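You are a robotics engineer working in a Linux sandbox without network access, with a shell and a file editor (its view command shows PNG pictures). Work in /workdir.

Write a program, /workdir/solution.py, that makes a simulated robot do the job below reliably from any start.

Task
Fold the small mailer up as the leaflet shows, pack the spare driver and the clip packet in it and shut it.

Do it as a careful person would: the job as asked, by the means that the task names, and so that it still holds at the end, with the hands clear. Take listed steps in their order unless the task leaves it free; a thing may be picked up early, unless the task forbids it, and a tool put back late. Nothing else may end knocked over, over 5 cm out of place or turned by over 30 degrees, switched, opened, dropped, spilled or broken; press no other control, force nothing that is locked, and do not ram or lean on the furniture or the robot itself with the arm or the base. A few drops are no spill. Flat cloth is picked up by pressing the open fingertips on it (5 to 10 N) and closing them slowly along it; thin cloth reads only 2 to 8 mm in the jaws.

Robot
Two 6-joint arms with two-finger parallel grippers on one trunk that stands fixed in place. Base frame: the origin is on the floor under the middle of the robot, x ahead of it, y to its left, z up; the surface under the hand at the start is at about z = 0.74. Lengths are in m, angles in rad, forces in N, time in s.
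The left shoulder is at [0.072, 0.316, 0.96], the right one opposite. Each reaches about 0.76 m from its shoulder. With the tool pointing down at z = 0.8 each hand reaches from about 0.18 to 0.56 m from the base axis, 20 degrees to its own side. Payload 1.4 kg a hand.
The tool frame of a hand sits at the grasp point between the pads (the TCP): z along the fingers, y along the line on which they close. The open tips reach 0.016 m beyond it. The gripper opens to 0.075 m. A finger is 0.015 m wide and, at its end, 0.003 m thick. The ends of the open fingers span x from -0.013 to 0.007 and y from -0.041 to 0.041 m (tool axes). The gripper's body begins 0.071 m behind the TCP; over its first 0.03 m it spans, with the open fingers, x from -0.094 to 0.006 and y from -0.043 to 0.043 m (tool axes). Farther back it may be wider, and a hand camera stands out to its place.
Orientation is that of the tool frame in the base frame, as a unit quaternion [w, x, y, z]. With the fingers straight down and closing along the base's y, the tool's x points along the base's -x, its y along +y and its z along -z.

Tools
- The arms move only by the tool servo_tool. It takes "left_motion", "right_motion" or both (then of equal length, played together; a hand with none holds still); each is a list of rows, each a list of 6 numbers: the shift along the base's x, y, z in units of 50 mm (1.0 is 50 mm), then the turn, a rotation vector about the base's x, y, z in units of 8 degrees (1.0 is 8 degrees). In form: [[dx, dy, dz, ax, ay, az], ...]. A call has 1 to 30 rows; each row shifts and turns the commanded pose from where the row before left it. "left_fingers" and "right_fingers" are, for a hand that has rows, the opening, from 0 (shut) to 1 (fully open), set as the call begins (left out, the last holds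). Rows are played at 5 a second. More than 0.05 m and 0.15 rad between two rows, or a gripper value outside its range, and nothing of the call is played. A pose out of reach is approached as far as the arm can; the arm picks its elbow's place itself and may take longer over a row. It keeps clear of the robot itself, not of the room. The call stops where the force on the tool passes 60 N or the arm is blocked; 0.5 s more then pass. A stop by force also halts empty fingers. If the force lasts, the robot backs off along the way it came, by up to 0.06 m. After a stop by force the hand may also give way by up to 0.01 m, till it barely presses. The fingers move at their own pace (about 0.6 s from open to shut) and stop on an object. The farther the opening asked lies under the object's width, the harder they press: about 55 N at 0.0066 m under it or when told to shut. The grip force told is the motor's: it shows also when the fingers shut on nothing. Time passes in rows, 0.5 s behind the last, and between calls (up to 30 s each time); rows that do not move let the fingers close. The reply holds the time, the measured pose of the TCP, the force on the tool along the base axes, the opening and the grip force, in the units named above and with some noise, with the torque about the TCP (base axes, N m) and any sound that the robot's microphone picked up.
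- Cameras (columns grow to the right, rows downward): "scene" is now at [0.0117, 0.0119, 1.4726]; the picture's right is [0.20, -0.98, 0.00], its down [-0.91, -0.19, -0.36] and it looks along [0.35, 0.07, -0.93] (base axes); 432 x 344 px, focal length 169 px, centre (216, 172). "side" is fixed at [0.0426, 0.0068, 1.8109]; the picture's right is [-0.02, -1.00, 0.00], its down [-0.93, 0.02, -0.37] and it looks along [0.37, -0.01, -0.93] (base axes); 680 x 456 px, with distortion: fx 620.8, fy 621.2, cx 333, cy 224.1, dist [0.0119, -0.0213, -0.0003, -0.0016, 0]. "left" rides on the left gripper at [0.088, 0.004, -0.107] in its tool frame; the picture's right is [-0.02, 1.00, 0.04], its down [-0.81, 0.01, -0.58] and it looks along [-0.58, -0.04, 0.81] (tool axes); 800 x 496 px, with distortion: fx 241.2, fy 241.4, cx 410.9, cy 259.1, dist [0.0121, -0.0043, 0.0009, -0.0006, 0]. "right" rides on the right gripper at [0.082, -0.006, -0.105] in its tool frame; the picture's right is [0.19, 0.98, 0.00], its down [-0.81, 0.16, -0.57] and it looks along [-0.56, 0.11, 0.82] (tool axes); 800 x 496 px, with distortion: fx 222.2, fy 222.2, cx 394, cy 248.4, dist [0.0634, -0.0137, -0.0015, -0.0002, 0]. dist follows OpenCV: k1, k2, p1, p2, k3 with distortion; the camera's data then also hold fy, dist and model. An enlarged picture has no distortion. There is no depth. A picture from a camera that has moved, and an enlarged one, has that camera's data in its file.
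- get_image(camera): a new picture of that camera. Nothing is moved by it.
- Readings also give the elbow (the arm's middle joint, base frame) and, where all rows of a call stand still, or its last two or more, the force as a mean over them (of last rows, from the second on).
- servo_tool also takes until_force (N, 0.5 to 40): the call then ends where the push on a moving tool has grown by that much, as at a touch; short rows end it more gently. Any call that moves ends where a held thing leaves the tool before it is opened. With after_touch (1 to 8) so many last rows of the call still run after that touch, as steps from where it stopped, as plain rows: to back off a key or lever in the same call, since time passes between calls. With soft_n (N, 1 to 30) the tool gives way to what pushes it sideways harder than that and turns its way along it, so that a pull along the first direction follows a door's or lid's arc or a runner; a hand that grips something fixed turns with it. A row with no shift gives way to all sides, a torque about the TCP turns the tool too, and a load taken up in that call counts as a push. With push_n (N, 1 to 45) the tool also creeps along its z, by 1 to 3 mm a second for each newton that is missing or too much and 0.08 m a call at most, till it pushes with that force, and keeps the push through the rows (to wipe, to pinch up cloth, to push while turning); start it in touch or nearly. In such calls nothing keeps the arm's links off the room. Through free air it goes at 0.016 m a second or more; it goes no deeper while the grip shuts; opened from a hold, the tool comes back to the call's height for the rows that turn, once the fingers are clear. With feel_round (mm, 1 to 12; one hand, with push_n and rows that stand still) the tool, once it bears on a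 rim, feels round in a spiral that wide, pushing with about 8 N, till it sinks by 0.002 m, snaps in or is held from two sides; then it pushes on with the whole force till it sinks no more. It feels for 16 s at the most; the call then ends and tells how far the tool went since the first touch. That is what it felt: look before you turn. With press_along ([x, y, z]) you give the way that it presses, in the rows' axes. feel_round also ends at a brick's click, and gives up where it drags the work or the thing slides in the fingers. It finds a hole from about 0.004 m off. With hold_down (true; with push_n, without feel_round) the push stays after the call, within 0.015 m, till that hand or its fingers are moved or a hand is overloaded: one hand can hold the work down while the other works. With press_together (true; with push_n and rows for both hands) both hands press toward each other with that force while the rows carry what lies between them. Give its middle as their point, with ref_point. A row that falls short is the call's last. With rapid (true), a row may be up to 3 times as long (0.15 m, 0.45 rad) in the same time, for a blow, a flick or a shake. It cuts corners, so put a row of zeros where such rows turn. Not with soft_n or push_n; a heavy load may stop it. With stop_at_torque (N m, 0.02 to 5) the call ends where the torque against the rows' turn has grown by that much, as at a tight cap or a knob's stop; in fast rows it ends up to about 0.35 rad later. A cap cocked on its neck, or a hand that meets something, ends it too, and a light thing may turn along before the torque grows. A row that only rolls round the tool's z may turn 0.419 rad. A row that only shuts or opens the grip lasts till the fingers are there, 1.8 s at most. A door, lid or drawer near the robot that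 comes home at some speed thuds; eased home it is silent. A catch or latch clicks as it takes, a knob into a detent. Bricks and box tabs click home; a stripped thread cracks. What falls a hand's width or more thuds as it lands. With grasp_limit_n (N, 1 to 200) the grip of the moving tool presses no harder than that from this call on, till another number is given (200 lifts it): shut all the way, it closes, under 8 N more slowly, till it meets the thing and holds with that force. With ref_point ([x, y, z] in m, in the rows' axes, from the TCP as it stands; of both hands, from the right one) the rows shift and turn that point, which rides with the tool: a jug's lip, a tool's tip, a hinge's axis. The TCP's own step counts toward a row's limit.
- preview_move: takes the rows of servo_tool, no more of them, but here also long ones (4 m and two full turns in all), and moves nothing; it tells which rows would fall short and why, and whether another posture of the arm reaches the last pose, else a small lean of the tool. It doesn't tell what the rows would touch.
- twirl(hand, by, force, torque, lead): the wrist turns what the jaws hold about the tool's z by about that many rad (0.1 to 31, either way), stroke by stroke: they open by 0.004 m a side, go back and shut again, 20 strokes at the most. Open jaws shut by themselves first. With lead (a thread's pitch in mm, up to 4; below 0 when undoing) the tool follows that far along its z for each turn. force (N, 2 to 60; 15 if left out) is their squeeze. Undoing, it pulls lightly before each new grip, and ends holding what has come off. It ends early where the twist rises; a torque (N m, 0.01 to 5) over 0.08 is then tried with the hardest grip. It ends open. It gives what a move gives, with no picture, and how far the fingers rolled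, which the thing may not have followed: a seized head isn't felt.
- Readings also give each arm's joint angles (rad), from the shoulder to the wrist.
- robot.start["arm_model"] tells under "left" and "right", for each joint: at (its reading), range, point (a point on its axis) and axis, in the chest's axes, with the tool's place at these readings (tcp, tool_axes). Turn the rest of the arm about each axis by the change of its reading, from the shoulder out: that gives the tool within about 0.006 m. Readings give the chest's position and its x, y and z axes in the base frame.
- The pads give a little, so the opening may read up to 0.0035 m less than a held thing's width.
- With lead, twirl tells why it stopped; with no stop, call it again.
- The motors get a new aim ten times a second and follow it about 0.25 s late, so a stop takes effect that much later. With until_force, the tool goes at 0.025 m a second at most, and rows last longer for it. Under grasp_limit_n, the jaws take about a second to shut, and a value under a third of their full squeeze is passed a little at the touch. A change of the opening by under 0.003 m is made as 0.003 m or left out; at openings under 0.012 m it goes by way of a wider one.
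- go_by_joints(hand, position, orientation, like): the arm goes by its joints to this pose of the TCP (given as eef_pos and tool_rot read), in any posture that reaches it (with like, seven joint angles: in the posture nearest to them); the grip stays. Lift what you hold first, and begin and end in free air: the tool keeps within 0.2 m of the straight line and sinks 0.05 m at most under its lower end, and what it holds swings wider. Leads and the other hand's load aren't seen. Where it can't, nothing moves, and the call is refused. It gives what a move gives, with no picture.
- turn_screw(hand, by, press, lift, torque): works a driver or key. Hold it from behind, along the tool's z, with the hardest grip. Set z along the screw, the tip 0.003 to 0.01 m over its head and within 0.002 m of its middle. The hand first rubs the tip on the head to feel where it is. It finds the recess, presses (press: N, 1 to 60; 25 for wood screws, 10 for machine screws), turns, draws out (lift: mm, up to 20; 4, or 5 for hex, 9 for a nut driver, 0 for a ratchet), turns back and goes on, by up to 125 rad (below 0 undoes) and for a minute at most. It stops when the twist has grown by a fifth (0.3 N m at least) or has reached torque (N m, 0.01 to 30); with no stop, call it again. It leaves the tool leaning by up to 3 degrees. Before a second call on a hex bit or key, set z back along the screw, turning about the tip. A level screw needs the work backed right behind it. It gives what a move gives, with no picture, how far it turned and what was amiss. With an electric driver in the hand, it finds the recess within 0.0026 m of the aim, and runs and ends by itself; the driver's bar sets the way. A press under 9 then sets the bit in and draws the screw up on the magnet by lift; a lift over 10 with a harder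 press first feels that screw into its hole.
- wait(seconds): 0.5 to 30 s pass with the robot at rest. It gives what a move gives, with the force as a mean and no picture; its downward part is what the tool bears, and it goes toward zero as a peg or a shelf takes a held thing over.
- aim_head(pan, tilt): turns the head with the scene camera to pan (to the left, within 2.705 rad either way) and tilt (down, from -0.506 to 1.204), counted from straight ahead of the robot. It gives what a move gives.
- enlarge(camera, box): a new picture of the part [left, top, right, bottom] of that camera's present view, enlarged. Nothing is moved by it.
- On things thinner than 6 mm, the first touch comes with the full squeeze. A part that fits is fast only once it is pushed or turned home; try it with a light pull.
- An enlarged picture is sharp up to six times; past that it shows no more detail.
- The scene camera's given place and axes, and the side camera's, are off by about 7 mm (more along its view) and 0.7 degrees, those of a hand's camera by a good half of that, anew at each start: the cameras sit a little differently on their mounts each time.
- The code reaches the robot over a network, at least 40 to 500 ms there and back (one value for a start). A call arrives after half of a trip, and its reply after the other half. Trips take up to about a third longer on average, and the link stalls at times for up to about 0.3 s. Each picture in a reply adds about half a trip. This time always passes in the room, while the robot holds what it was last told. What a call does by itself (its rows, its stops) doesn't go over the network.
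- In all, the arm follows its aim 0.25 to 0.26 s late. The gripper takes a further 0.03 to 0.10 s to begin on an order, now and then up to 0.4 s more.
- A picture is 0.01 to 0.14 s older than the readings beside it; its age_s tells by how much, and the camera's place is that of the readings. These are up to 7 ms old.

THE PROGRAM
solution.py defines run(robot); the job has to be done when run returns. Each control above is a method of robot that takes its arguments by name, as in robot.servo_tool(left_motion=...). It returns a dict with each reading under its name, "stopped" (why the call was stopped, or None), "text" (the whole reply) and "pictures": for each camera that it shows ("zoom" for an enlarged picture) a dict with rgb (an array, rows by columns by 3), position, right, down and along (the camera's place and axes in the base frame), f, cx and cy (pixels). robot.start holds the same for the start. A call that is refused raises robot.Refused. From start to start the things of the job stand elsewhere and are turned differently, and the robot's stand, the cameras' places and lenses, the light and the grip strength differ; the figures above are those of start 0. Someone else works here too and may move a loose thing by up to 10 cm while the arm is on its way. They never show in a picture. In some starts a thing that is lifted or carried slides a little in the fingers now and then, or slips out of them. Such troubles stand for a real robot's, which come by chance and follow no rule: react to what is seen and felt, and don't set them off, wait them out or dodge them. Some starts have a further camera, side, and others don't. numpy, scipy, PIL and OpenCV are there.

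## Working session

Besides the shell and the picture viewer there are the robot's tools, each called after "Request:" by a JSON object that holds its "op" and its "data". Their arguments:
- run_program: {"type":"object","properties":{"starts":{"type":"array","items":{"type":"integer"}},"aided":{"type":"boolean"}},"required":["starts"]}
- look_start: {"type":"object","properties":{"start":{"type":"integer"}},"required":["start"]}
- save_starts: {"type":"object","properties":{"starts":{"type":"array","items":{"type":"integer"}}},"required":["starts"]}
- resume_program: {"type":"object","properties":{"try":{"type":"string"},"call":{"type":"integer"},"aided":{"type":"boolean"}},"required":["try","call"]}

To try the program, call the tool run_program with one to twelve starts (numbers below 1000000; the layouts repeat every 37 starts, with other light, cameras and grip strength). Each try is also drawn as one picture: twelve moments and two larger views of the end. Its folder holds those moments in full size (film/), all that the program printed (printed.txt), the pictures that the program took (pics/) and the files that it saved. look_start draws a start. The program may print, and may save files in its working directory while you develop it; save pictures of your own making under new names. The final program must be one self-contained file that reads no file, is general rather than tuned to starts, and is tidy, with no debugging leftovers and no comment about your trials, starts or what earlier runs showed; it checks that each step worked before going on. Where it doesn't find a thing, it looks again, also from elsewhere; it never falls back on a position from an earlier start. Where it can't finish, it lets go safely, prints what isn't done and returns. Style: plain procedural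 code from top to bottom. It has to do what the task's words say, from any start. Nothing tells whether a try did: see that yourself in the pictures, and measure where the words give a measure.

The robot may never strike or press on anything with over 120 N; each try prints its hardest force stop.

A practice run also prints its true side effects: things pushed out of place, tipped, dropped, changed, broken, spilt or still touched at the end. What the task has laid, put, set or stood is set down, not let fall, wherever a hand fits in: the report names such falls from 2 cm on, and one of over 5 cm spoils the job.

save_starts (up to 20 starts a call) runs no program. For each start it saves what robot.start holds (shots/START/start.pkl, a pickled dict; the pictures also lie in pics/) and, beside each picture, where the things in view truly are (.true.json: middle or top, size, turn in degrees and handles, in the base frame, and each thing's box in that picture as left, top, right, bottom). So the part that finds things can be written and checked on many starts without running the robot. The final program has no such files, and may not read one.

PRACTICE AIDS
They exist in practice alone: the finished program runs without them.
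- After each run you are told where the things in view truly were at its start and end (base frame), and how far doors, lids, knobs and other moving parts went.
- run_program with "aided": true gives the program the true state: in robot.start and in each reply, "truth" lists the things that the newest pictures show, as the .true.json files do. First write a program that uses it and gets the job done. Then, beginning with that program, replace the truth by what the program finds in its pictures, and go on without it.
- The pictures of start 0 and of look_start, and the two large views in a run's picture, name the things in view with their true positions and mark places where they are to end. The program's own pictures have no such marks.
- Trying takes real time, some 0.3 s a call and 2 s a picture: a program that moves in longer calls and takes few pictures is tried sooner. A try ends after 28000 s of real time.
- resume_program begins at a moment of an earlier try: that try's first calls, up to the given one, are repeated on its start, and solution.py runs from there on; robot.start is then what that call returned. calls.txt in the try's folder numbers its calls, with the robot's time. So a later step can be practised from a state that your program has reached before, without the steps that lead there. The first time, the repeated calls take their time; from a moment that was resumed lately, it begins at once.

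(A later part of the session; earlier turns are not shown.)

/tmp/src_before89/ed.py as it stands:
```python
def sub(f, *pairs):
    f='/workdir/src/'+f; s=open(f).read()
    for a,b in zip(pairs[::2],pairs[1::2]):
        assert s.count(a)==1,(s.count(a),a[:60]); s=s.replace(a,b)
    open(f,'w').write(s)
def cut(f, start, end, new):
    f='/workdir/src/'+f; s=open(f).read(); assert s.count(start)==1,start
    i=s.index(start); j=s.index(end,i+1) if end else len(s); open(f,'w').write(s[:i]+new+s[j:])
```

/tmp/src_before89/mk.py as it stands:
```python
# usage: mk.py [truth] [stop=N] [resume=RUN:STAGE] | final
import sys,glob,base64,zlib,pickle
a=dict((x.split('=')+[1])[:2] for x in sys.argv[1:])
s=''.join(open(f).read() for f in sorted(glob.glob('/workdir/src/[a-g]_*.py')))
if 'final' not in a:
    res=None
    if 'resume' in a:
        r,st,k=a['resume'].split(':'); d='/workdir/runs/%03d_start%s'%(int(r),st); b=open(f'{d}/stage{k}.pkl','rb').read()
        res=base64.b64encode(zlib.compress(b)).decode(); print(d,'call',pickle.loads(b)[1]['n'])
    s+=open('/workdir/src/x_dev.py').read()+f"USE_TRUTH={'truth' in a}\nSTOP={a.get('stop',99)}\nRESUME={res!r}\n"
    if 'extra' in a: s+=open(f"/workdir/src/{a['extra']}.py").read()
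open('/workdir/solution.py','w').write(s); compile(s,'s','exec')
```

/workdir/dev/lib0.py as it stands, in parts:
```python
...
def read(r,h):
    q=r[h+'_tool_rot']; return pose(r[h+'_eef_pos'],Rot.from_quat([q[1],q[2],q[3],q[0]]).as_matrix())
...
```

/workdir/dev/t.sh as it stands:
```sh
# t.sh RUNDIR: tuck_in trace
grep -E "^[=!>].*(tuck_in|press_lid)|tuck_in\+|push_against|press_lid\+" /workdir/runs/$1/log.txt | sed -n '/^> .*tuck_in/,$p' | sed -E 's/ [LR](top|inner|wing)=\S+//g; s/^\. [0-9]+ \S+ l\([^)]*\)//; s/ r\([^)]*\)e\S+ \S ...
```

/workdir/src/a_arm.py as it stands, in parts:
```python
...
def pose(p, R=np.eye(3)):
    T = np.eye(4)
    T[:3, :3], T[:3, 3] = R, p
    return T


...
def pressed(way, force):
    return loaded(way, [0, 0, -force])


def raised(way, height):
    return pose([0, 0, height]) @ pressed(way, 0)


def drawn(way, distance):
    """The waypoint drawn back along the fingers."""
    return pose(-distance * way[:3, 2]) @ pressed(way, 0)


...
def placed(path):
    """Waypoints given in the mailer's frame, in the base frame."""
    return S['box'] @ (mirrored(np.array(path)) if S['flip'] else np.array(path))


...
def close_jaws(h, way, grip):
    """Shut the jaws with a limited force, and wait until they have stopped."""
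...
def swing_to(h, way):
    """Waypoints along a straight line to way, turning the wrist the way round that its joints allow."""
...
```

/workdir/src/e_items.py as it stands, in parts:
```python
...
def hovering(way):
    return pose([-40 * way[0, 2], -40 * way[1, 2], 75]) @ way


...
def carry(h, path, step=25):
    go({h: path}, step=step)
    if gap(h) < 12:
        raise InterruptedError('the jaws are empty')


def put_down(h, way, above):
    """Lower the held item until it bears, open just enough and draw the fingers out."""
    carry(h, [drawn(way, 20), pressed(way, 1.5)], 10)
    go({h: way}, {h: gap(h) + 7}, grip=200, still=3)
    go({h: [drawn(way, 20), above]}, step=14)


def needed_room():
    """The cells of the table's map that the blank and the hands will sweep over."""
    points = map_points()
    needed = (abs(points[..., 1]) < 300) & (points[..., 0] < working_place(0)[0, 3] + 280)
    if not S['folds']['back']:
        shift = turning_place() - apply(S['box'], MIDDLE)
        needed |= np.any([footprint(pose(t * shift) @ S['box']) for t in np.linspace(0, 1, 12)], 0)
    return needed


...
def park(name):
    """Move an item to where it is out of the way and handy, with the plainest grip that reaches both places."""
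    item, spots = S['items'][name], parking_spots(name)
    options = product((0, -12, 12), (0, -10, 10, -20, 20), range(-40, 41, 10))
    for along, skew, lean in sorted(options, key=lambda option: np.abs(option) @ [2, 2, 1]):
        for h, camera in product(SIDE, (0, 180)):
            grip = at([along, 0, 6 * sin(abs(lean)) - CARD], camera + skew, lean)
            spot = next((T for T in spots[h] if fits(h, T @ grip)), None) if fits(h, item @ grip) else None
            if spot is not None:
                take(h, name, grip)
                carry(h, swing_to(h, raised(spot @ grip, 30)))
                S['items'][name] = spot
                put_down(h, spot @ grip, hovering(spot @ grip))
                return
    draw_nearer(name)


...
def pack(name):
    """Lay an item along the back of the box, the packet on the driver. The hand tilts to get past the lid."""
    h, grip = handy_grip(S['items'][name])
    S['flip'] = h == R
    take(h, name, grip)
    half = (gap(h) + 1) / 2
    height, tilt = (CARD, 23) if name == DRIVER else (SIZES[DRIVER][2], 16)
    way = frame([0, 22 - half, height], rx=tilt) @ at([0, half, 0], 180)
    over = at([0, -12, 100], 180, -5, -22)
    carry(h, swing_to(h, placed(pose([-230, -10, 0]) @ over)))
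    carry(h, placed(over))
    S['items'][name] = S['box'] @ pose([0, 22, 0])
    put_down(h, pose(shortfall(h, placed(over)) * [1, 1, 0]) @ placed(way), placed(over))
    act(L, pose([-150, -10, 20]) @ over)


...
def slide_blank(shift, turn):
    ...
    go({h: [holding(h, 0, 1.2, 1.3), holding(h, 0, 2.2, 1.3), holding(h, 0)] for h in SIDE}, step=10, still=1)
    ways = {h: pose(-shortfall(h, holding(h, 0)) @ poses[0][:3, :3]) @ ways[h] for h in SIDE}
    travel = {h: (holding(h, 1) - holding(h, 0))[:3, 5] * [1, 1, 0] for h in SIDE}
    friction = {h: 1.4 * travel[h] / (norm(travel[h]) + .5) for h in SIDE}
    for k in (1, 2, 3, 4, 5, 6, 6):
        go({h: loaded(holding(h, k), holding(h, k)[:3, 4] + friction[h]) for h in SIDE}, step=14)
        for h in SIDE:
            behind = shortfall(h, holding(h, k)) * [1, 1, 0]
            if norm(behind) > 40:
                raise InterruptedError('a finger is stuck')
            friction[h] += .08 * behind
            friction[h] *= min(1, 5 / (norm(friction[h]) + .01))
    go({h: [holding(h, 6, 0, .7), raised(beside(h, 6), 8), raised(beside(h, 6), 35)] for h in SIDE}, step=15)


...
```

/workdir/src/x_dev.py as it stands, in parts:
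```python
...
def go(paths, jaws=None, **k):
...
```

Request:
{"op": "resume_program", "data": {"try": "095_start73", "call": 44, "aided": true}}

```text
start 73: the program ran to its end; ended at 90 s after 8 calls; force stops 0; side effects: the hand isn't clear of spare driver; picture: runs/096_start73/film.png
truly, at the start (base frame, m): small mailer middle [0.525, 0.038, 0.743], turned 127.0 degrees; spare driver middle [0.521, 0.315, 0.75], turned -170.0 degrees; small mailer inside top [0.521, 0.036, 0.745], turned 127.0 degrees; clip packet middle [0.635, -0.21, 0.75], turned 171.0 degrees; small mailer right back ear middle [0.397, 0.076, 0.743], turned to 0.0 degrees (shut 90.0, open 0.0); small mailer right lid wing middle [0.338, 0.02, 0.743], turned to 0.0 degrees (shut 90.0, open 0.0); small mailer right inner wall middle [0.415, 0.183, 0.743], turned to 0.0 degrees (shut 90.0, open 0.0); small mailer right wall top middle [0.434, 0.158, 0.743], turned to -0.0 degrees (shut 90.0, open 0.0); small mailer right outer wall middle [0.454, 0.132, 0.743], turned to -0.0 degrees (shut 90.0, open 0.0); small mailer lid middle [0.398, -0.058, 0.743], turned to -0.0 degrees (shut 90.0, open 0.0); small mailer back wall middle [0.46, -0.01, 0.743], turned to -0.0 degrees (shut 90.0, open 0.0); small mailer right front ear middle [0.523, 0.172, 0.743], turned to -0.0 degrees (shut 90.0, open 0.0); small mailer tuck flap middle [0.338, -0.103, 0.743], turned to -0.0 degrees (shut 90.0, open 0.0); small mailer front wall middle [0.589, 0.087, 0.743], turned to 0.0 degrees (shut 90.0, open 0.0); small mailer left lid wing middle [0.457, -0.136, 0.743], turned to 0.0 degrees (shut 90.0, open 0.0); small mailer left back ear middle [0.527, -0.095, 0.743],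 turned to 0.0 degrees (shut 90.0, open 0.0)
truly, at the end (base frame, m): small mailer middle [0.525, 0.038, 0.743], turned 127.0 degrees; spare driver middle [0.516, 0.377, 0.75], turned -122.0 degrees; small mailer inside top [0.521, 0.036, 0.745], turned 127.0 degrees; clip packet middle [0.635, -0.21, 0.75], turned 171.0 degrees; small mailer right front ear middle [0.523, 0.172, 0.743], turned to -0.0 degrees (shut 90.0, open 0.0); small mailer right inner wall middle [0.415, 0.183, 0.743], turned to 0.0 degrees (shut 90.0, open 0.0); small mailer right wall top middle [0.434, 0.158, 0.743], turned to -0.0 degrees (shut 90.0, open 0.0); small mailer right outer wall middle [0.454, 0.132, 0.743], turned to -0.0 degrees (shut 90.0, open 0.0); small mailer front wall middle [0.589, 0.087, 0.743], turned to 0.0 degrees (shut 90.0, open 0.0); small mailer right back ear middle [0.397, 0.076, 0.743], turned to 0.0 degrees (shut 90.0, open 0.0); small mailer back wall middle [0.46, -0.01, 0.743], turned to -0.0 degrees (shut 90.0, open 0.0); small mailer right lid wing middle [0.338, 0.02, 0.743], turned to 0.0 degrees (shut 90.0, open 0.0); small mailer left front ear middle [0.653, 0.001, 0.743], turned to -0.0 degrees (shut 90.0, open 0.0); leaflet middle [0.895, 0.152, 0.875], turned -81.0 degrees; small mailer left outer wall middle [0.596, -0.055, 0.743], turned to -0.0 degrees (shut 90.0, open 0.0); small mailer lid middle [0.398, -0.058, 0.743], turned to -0.0 degrees (shut 90.0, open 0.0)
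truly, parts that move: small mailer right back ear turns from 90 (shut) to 0 (open) degrees: 0 at the start, 0 to 0 on the way, 0 at the end; small mailer right lid wing turns from 90 (shut) to 0 (open) degrees: 0 at the start, 0 to 0 on the way, 0 at the end; small mailer right inner wall turns from 90 (shut) to 0 (open) degrees: 0 at the start, 0 to 0 on the way, 0 at the end; small mailer right wall top turns from 90 (shut) to 0 (open) degrees: -0 at the start, -0 to -0 on the way, -0 at the end; small mailer right outer wall turns from 90 (shut) to 0 (open) degrees: -0 at the start, -0 to -0 on the way, -0 at the end; small mailer lid turns from 90 (shut) to 0 (open) degrees: -0 at the start, -0 to -0 on the way, -0 at the end; small mailer back wall turns from 90 (shut) to 0 (open) degrees: -0 at the start, -0 to -0 on the way, -0 at the end; small mailer right front ear turns from 90 (shut) to 0 (open) degrees: -0 at the start, -0 to -0 on the way, -0 at the end
start [0.5196, 0.3736, 0.7587] 0.0367 12.6 ([0.518, 0.374, 0.751], -120.0, 1)
open [0.5196, 0.3736, 0.7588] 0.0437 0.2 ([0.521, 0.373, 0.751], -120.0, 3)
up [0.5175, 0.3728, 0.7861] 0.0437 0.1 ([0.519, 0.372, 0.778], -120.0, 3)
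open [0.5173, 0.3726, 0.7864] 0.0745 0.1 ([0.532, 0.365, 0.778], -120.0, 3)
down [0.5197, 0.3742, 0.7588] 0.0437 0.0 ([0.521, 0.374, 0.75], -121.0, 0)
shut [0.5199, 0.3735, 0.7587] 0.0371 14.3 ([0.519, 0.375, 0.75], -122.0, 0)
open [0.5199, 0.3736, 0.7588] 0.0441 0.4 ([0.516, 0.377, 0.75], -122.0, 0)
up [0.518, 0.372, 0.7876] 0.0441 0.0 ([0.516, 0.377, 0.75], -122.0, 0)
```

```bash
cd /workdir && for f in runs/08[789]*/log.txt runs/09[45]*/log.txt; do grep -B4 "CUT.*jaws are empty" $f | grep -v "^--" | sed -E 's/F\([^)]*\)//; s/ box.*//; s/stopped in //; s/\((left|right) hand.*//; s/<lambda>.*//' | cut -c1-60 | tr '\n' '|' | sed "s#^#${f:5:12} #"; grep -q "CUT.*jaws are empty" $f && echo; done; grep -A40 "CUT 452" runs/094_start88/log.txt | grep "^- item" | head -2;  grep -A40 "CUT 648" runs/094_start90/log.txt | grep "^- item" | head -2
```

```text
088_start13/ . 40 close_jaws+4 l(-112 432 0)e(-1 1 0)g35.6|. 41 close_jaws+4 l(-112 432 0)e(-1 1 0)g35.6|! TEXT 42 take+16 row 3 |. 43 take+16 l(-112 431 28)e(-2 0 -2)g0.0|! CUT 43 |
094_start81/ . 59 close_jaws+4 r(346 -143 12)e(0 -0 3)g8.5|. 60 close_jaws+4 r(348 -141 14)e(2 1 5)g0.0|. 61 close_jaws+4 r(348 -141 14)e(2 1 5)g0.0|. 62 take+16 r(344 -143 27)e(-2 -1 -5)g0.0|! CUT 62 |. 83 close_jaws+4 r(366 -137 13)e(3 -0 0)g34.1|. 84 close_jaws+4 r(366 -137 19)e(3 0 6)g0.0|. 85 close_jaws+4 r(367 -137 19)e(4 0 6)g0.0|. 86 take+16 r(364 -138 32)e(1 -1 -2)g0.0|! CUT 86 |
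094_start88/ . 449 close_jaws+4 r(352 -76 0)e(0 -1 0)g27.0|. 450 close_jaws+4 r(351 -76 0)e(-0 -1 -0)g0.0|. 451 close_jaws+4 r(352 -76 0)e(0 -1 0)g0.0|. 452 take+16 r(351 -76 24)e(-0 -1 -2)g0.0|! CUT 452 |
094_start90/ . 645 close_jaws+4 l(-403 -36 1)e(-1 0 1)g23.7|. 646 close_jaws+4 l(-402 -37 1)e(-0 -0 1)g0.0|. 647 close_jaws+4 l(-402 -37 1)e(-0 -0 1)g0.0|. 648 take+16 l(-402 -39 24)e(0 -2 -1)g0.0|! CUT 648 |
095_start81/ . 40 close_jaws+4 l(-165 247 1)e(0 1 1)g38.4|. 41 take+16 l(-168 246 17)e(-3 -0 -8)g38.4|! TEXT 42 park+10 row 5 |. 43 park+10 l(-315 383 26)e(-1 1 -3)g0.0|! CUT 43 |. 74 close_jaws+4 l(-187 265 0)e(-1 2 -0)g7.1|. 75 close_jaws+4 l(-186 264 2)e(0 1 1)g0.0|. 76 close_jaws+4 l(-186 264 2)e(0 1 1)g0.0|. 77 take+16 l(-188 262 20)e(-2 -1 -5)g0.0|! CUT 77 |
- item 464 clip packet scene (374 -421 129) err(-3 2 0 0)
- item 466 clip packet right (375 -420 129) err(-2 3 0 0)
- item 660 clip packet scene (495 355 5) err(-8 -4 -1 0)
- item 662 clip packet left (497 354 5) err(-6 -5 -1 0)
```

```bash
cd /workdir && cat > /tmp/e.py <<'E'
exec(open('/workdir/src/ed.py').read())
cut('e_items.py','def put_down','def needed_room','''def put_down(h, way, above):
    """Lower the held item until it bears, open just enough and draw the fingers out. Then shut them, to feel
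    whether it clings to one of them."""
    for _ in range(4):
        carry(h, [drawn(way, 20), pressed(way, 1.5)], 10)
        go({h: way}, {h: gap(h) + 7}, still=3)
        go({h: [drawn(way, 20), above]}, step=14)
        close_jaws(h, above, 12)
        if gap(h) < 12:
            return
    raise RuntimeError('an item clings to the fingers')


''')
sub('e_items.py','norm(behind) > 40','norm(behind) > 55',
'''    carry(h, swing_to(h, placed(pose([-230, -10, 0]) @ over)))
    carry(h, placed(over))
''','''    carry(h, swing_to(h, placed(pose([-240, -10, -45]) @ over)))
    carry(h, placed([pose([-170, -10, 0]) @ over, over]))
''',
'put_down(h, spot @ grip, hovering(spot @ grip))','put_down(h, spot @ grip, raised(spot @ grip, 50))')
E
python3 /tmp/e.py && python3 src/mk.py; cat src/d_track.py
```

```text
# ---------------------------------------------------------------- seeing how the mailer stands
# The mailer is drawn as the scene camera would show it, and its pose and folds are fitted to the picture.
# Both are compared by four marks: brown card, bright white card, the flutes in a cut edge, and blue ink.

INSIDE, OUTSIDE, CUT = range(3)
RING, RING_RADIUS = (-39.7, 159.4, -CARD), 26.4  # printed on the lid


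def solid(name):
    """A panel's faces as planes, the kind of each face, and the panel's corners."""
    corners = PANELS[name][3]
    creases = [(point, way) for other, (parent, point, way, _) in PANELS.items() if parent and name in (other, parent)]
    planes, kinds = [(0, 0, 1, -CARD), (0, 0, -1, -CARD)], [INSIDE, OUTSIDE]
    for a, b in zip(corners, np.roll(corners, -1, 0)):
        out = (b - a)[::-1] * [1, -1] / norm(b - a)
        planes.append(np.sign(out @ (a - corners.mean(0))) * np.r_[out, 0, -out @ a])
        kinds.append(OUTSIDE if any(abs(((a + b) / 2 - point) @ way) < 1.5 for point, way in creases) else CUT)
    return np.array(planes), np.array(kinds), np.array([(x, y, z) for x, y in corners for z in (-CARD, CARD)])


SOLIDS = {name: solid(name) for name in PANELS}


def mailer_corners(folds):
    return np.concatenate([apply(S['box'] @ panel_pose(name, folds), SOLIDS[name][2]) for name in PANELS])


def rays(view, u, v):
    return np.float32([(u + .5 - view['cx']) / view['f'], (v + .5 - view['cy']) / view['f'], np.ones(np.shape(u))])


def on_table(view, u, v):
    """The points at the table's height that these pixels show."""
    camera = inv(view['base'])
    along = np.moveaxis(rays(view, u, v), 0, -1) @ camera[:3, :3].T
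    return camera[:3, 3] + along * (S['table'] - camera[2, 3]) / along[..., 2:]


def marks_in(view, shrink):
    """The view at a smaller scale, with each pixel's marks and its ray. The rays are scattered a little within
    their pixels, so that a drawn edge moves smoothly."""
    table, card = S['colours']['scene']
    tint, warmth = np.log((view['rgb'] + 4) / (table + 4)), np.log((card + 4) / (table + 4)) @ [1, -1, 0]
    brown = blur(tint @ [1, -1, 0], .6) / warmth
    v, u = np.indices(brown.shape)
    floor = (behind_edge(on_table(view, u, v)) < 0) & (on_table(view, u, v)[..., 0] > CHEST)
    ground = np.where(floor, np.clip(np.median(np.r_[0, brown[floor & (brown < .8)]]), .2, .7), .2)
    brown = np.clip(1.7 * (brown - ground) / (1 - ground) - .3, 0, 1)
    unprinted = cv2.morphologyEx(blur(tint[..., 2], 1), cv2.MORPH_CLOSE, np.ones((7, 7), np.uint8))
    white = np.clip((unprinted - .13) / .18, 0, 1) * (1 - brown)
    pits = cv2.morphologyEx(np.log(view['rgb'].mean(2) + 15), cv2.MORPH_BLACKHAT, np.ones((5, 5), np.uint8))
    flutes = np.clip(4 * blur(np.clip(pits - .15, 0, .5), .8), 0, .8) * morph(brown > .6, cv2.MORPH_DILATE, 3)
    ink = np.clip(16 * (tint @ [-1, 0, 1] - .08), 0, 2)
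    marks = cv2.resize(np.dstack([brown, white, flutes, ink]).astype(np.float32), None, fx=1 / shrink, fy=1 / shrink,
                       interpolation=cv2.INTER_AREA)
    view = dict(view, marks=marks, **{key: view[key] / shrink for key in ('f', 'cx', 'cy')})
    v, u = np.indices(marks.shape[:2])
    return dict(view, rays=rays(view, u + .618 * v % 1 - .5, v + .618 * u % 1 - .5),
                hidden=on_table(view, u, v)[..., 0] < CHEST)


def draw_mailer(view, box, folds):
    """The marks that the mailer would show. White card that faces sideways may be bright or not, and so may
    the surroundings. Also gives the pixels that the mailer covers."""
    depth, marks = np.where(view['hidden'], 0, np.inf), view['marks'] * np.float32([0, .6, .4, .7])
    for name, (planes, kinds, corners) in SOLIDS.items():
        T = box @ panel_pose(name, folds)
        uv = pixels(view, apply(view['base'] @ T, corners))
        (u0, v0), (u1, v1) = np.clip([uv.min(0), uv.max(0) + 2], 0, 9999).astype(int)
        faces = (planes @ inv(view['base'] @ T)).astype(np.float32)
        outward = np.tensordot(faces[:, :3], view['rays'][:, v0:v1, u0:u1], 1) + np.float32(1e-12)
        crossing = -faces[:, 3, None, None] / outward
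        entry = crossing * (outward < 0)
        near, window = entry.max(0), np.s_[v0:v1, u0:u1]
        hit = near < np.minimum(np.where(outward > 0, crossing, np.inf).min(0), depth[window])
        face = entry[:, hit].argmax(0)
        bright, area = (np.bincount(face, weights, len(kinds)) for weights in (view['marks'][window][hit, 1], None))
        white = np.maximum(np.clip(3 * planes[:, :3] @ T[2, :3] - 1.5, 0, .5), bright / (area + 1))
        depth[window][hit] = near[hit]
        marks[window][hit, :3] = np.c_[kinds != OUTSIDE, white * (kinds == OUTSIDE), .8 * (kinds == CUT)][face]
        if name == 'lid':
            spots = np.moveaxis(view['rays'][:, v0:v1, u0:u1] * near, 0, -1) - apply(view['base'] @ T, RING)
            marks[window][hit & (entry[1] == near) & (abs(norm(spots, axis=2) - RING_RADIUS) < 2.3), 3] = 2
    return marks, (depth > 0) & (depth < np.inf)


def best_shift(view, box, folds):
    """By how much the mailer has to be shifted for its marks to fall on those in the picture."""
    marks, covered = draw_mailer(view, box, folds)
    padded = np.pad(view['marks'], ((45, 45), (45, 45), (0, 0)))
    score = cv2.matchTemplate(padded, marks * covered[..., None] * np.float32([1, .3, 1, .3]), cv2.TM_CCORR)
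    uv = pixels(view, apply(view['base'], box[:3, 3]))
    return on_table(view, *(uv + cv2.minMaxLoc(score)[3] - 45)) - box[:3, 3]


def fit_mailer(view):
    """The pose and the folds that match a picture best, and the share of the mailer that still doesn't match.
    Creases stay flat until they are worked on, and those of a locked side stay as they are."""
    held = [f'{side} {name}' for side in S['locked'] for name in ('front ear', 'back ear', 'outer', 'top', 'inner')]
    held += ['front', 'back'] if S['locked'] else []
    names = [name for name in PANELS if (S['folds'][name] or name in S['expected']) and name not in held]
    coarse, fine = marks_in(view, 3), marks_in(view, 1)
    before, likely = (np.array([0, 0, 0] + [{**S['folds'], **more}[name] for name in names], float)
                      for more in ({}, S['expected']))
    spread = np.array([15, 15, 8] + [12 if name in S['expected'] else 5 for name in names])
    doubt = np.where(spread > 5, 10, 70)
    steps = np.diag([1, 1, .5] + [.7 if name in ('back', 'lid') else 2 for name in names])

    def state(x):
        folds = {**S['folds'], **S['expected'], **dict(zip(names, x[3:]))}
        return S['box'] @ frame([x[0], x[1], 0], rz=x[2]), dict(folds, lid=min(folds['lid'], 92))

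    def misses(x, picture):
        size = 2 * apply(view['base'], S['box'][:3, 3])[2] / picture['f']
        surprise = np.sign(x - likely) * np.sqrt(doubt * np.log1p(((x - likely) / spread) ** 2))
        sunk = np.minimum(mailer_corners(state(x)[1])[:, 2] - S['table'] + 2, 0)
        return np.r_[size * cv2.pyrDown(draw_mailer(picture, *state(x))[0] - picture['marks']).ravel(), surprise, sunk]

    def best(guesses, picture):
        return min(guesses, key=lambda x: norm(misses(x, picture)))

    def refine(x, picture, moves, rounds):
        for _ in range(rounds):
            J = np.array([misses(x + move, picture) - misses(x - move, picture) for move in moves]) / 2
            change = np.linalg.solve(J @ J.T + .3 * np.eye(len(J)), -J @ misses(x, picture)) @ moves
            x = best([x + t * change for t in (0, .4, 1, 2, 4)], picture)
        return x

    def search(x):
        turned = [x + t * abs(t) * steps[2] for t in range(-18, 19, 2)]
        shifted = [np.r_[(best_shift(coarse, *state(y)) @ S['box'][:3, :2]), y[2:]] for y in turned]
        x = refine(best([x] + shifted, coarse), coarse, 3 * steps[:3], 3)
        for k in np.nonzero(spread == 12)[0]:
            x = best([x] + [np.r_[x[:k], angle, x[k + 1:]] for angle in range(-42, 120, 7)], coarse)
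        return refine(x, coarse, 3 * steps, 3)

    x = best([search(before + t * (likely - before)) for t in ((1, .5, 0) if S['expected'] else (1,))], coarse)
    x = refine(x, fine, steps, 3)
    marks, covered = draw_mailer(fine, *state(x))
    wrong = abs(marks - fine['marks'])[morph(covered, cv2.MORPH_DILATE, 9) > 0, :2].max(1) > .6
    return (*state(x), wrong.mean())


def look():
    """See where the mailer is and how its creases stand. If it isn't where it should be, look farther round."""
    def fit(border):
        corners = np.r_[mailer_corners(S['folds']), mailer_corners({**S['folds'], **S['expected']})]
        return fit_mailer(close_up(corners, border))

    known = S['box']
    for attempt, border in enumerate((50, 50, 110, 170)):
        S['box'], folds, misfit = fit(border)
        moved = norm(S['box'][:3, 3] - known[:3, 3])
        if border > 50 or moved > 30:
            S['box'], folds, misfit = fit(50)
        if misfit < .08 + .04 * len(S['locked']) + .04 * attempt and moved < 180:
            S.update(folds=folds, expected={})
            return
        S['box'] = known
        stand_by(WIDE, 180)
    raise RuntimeError("it can't be made out any more")
```

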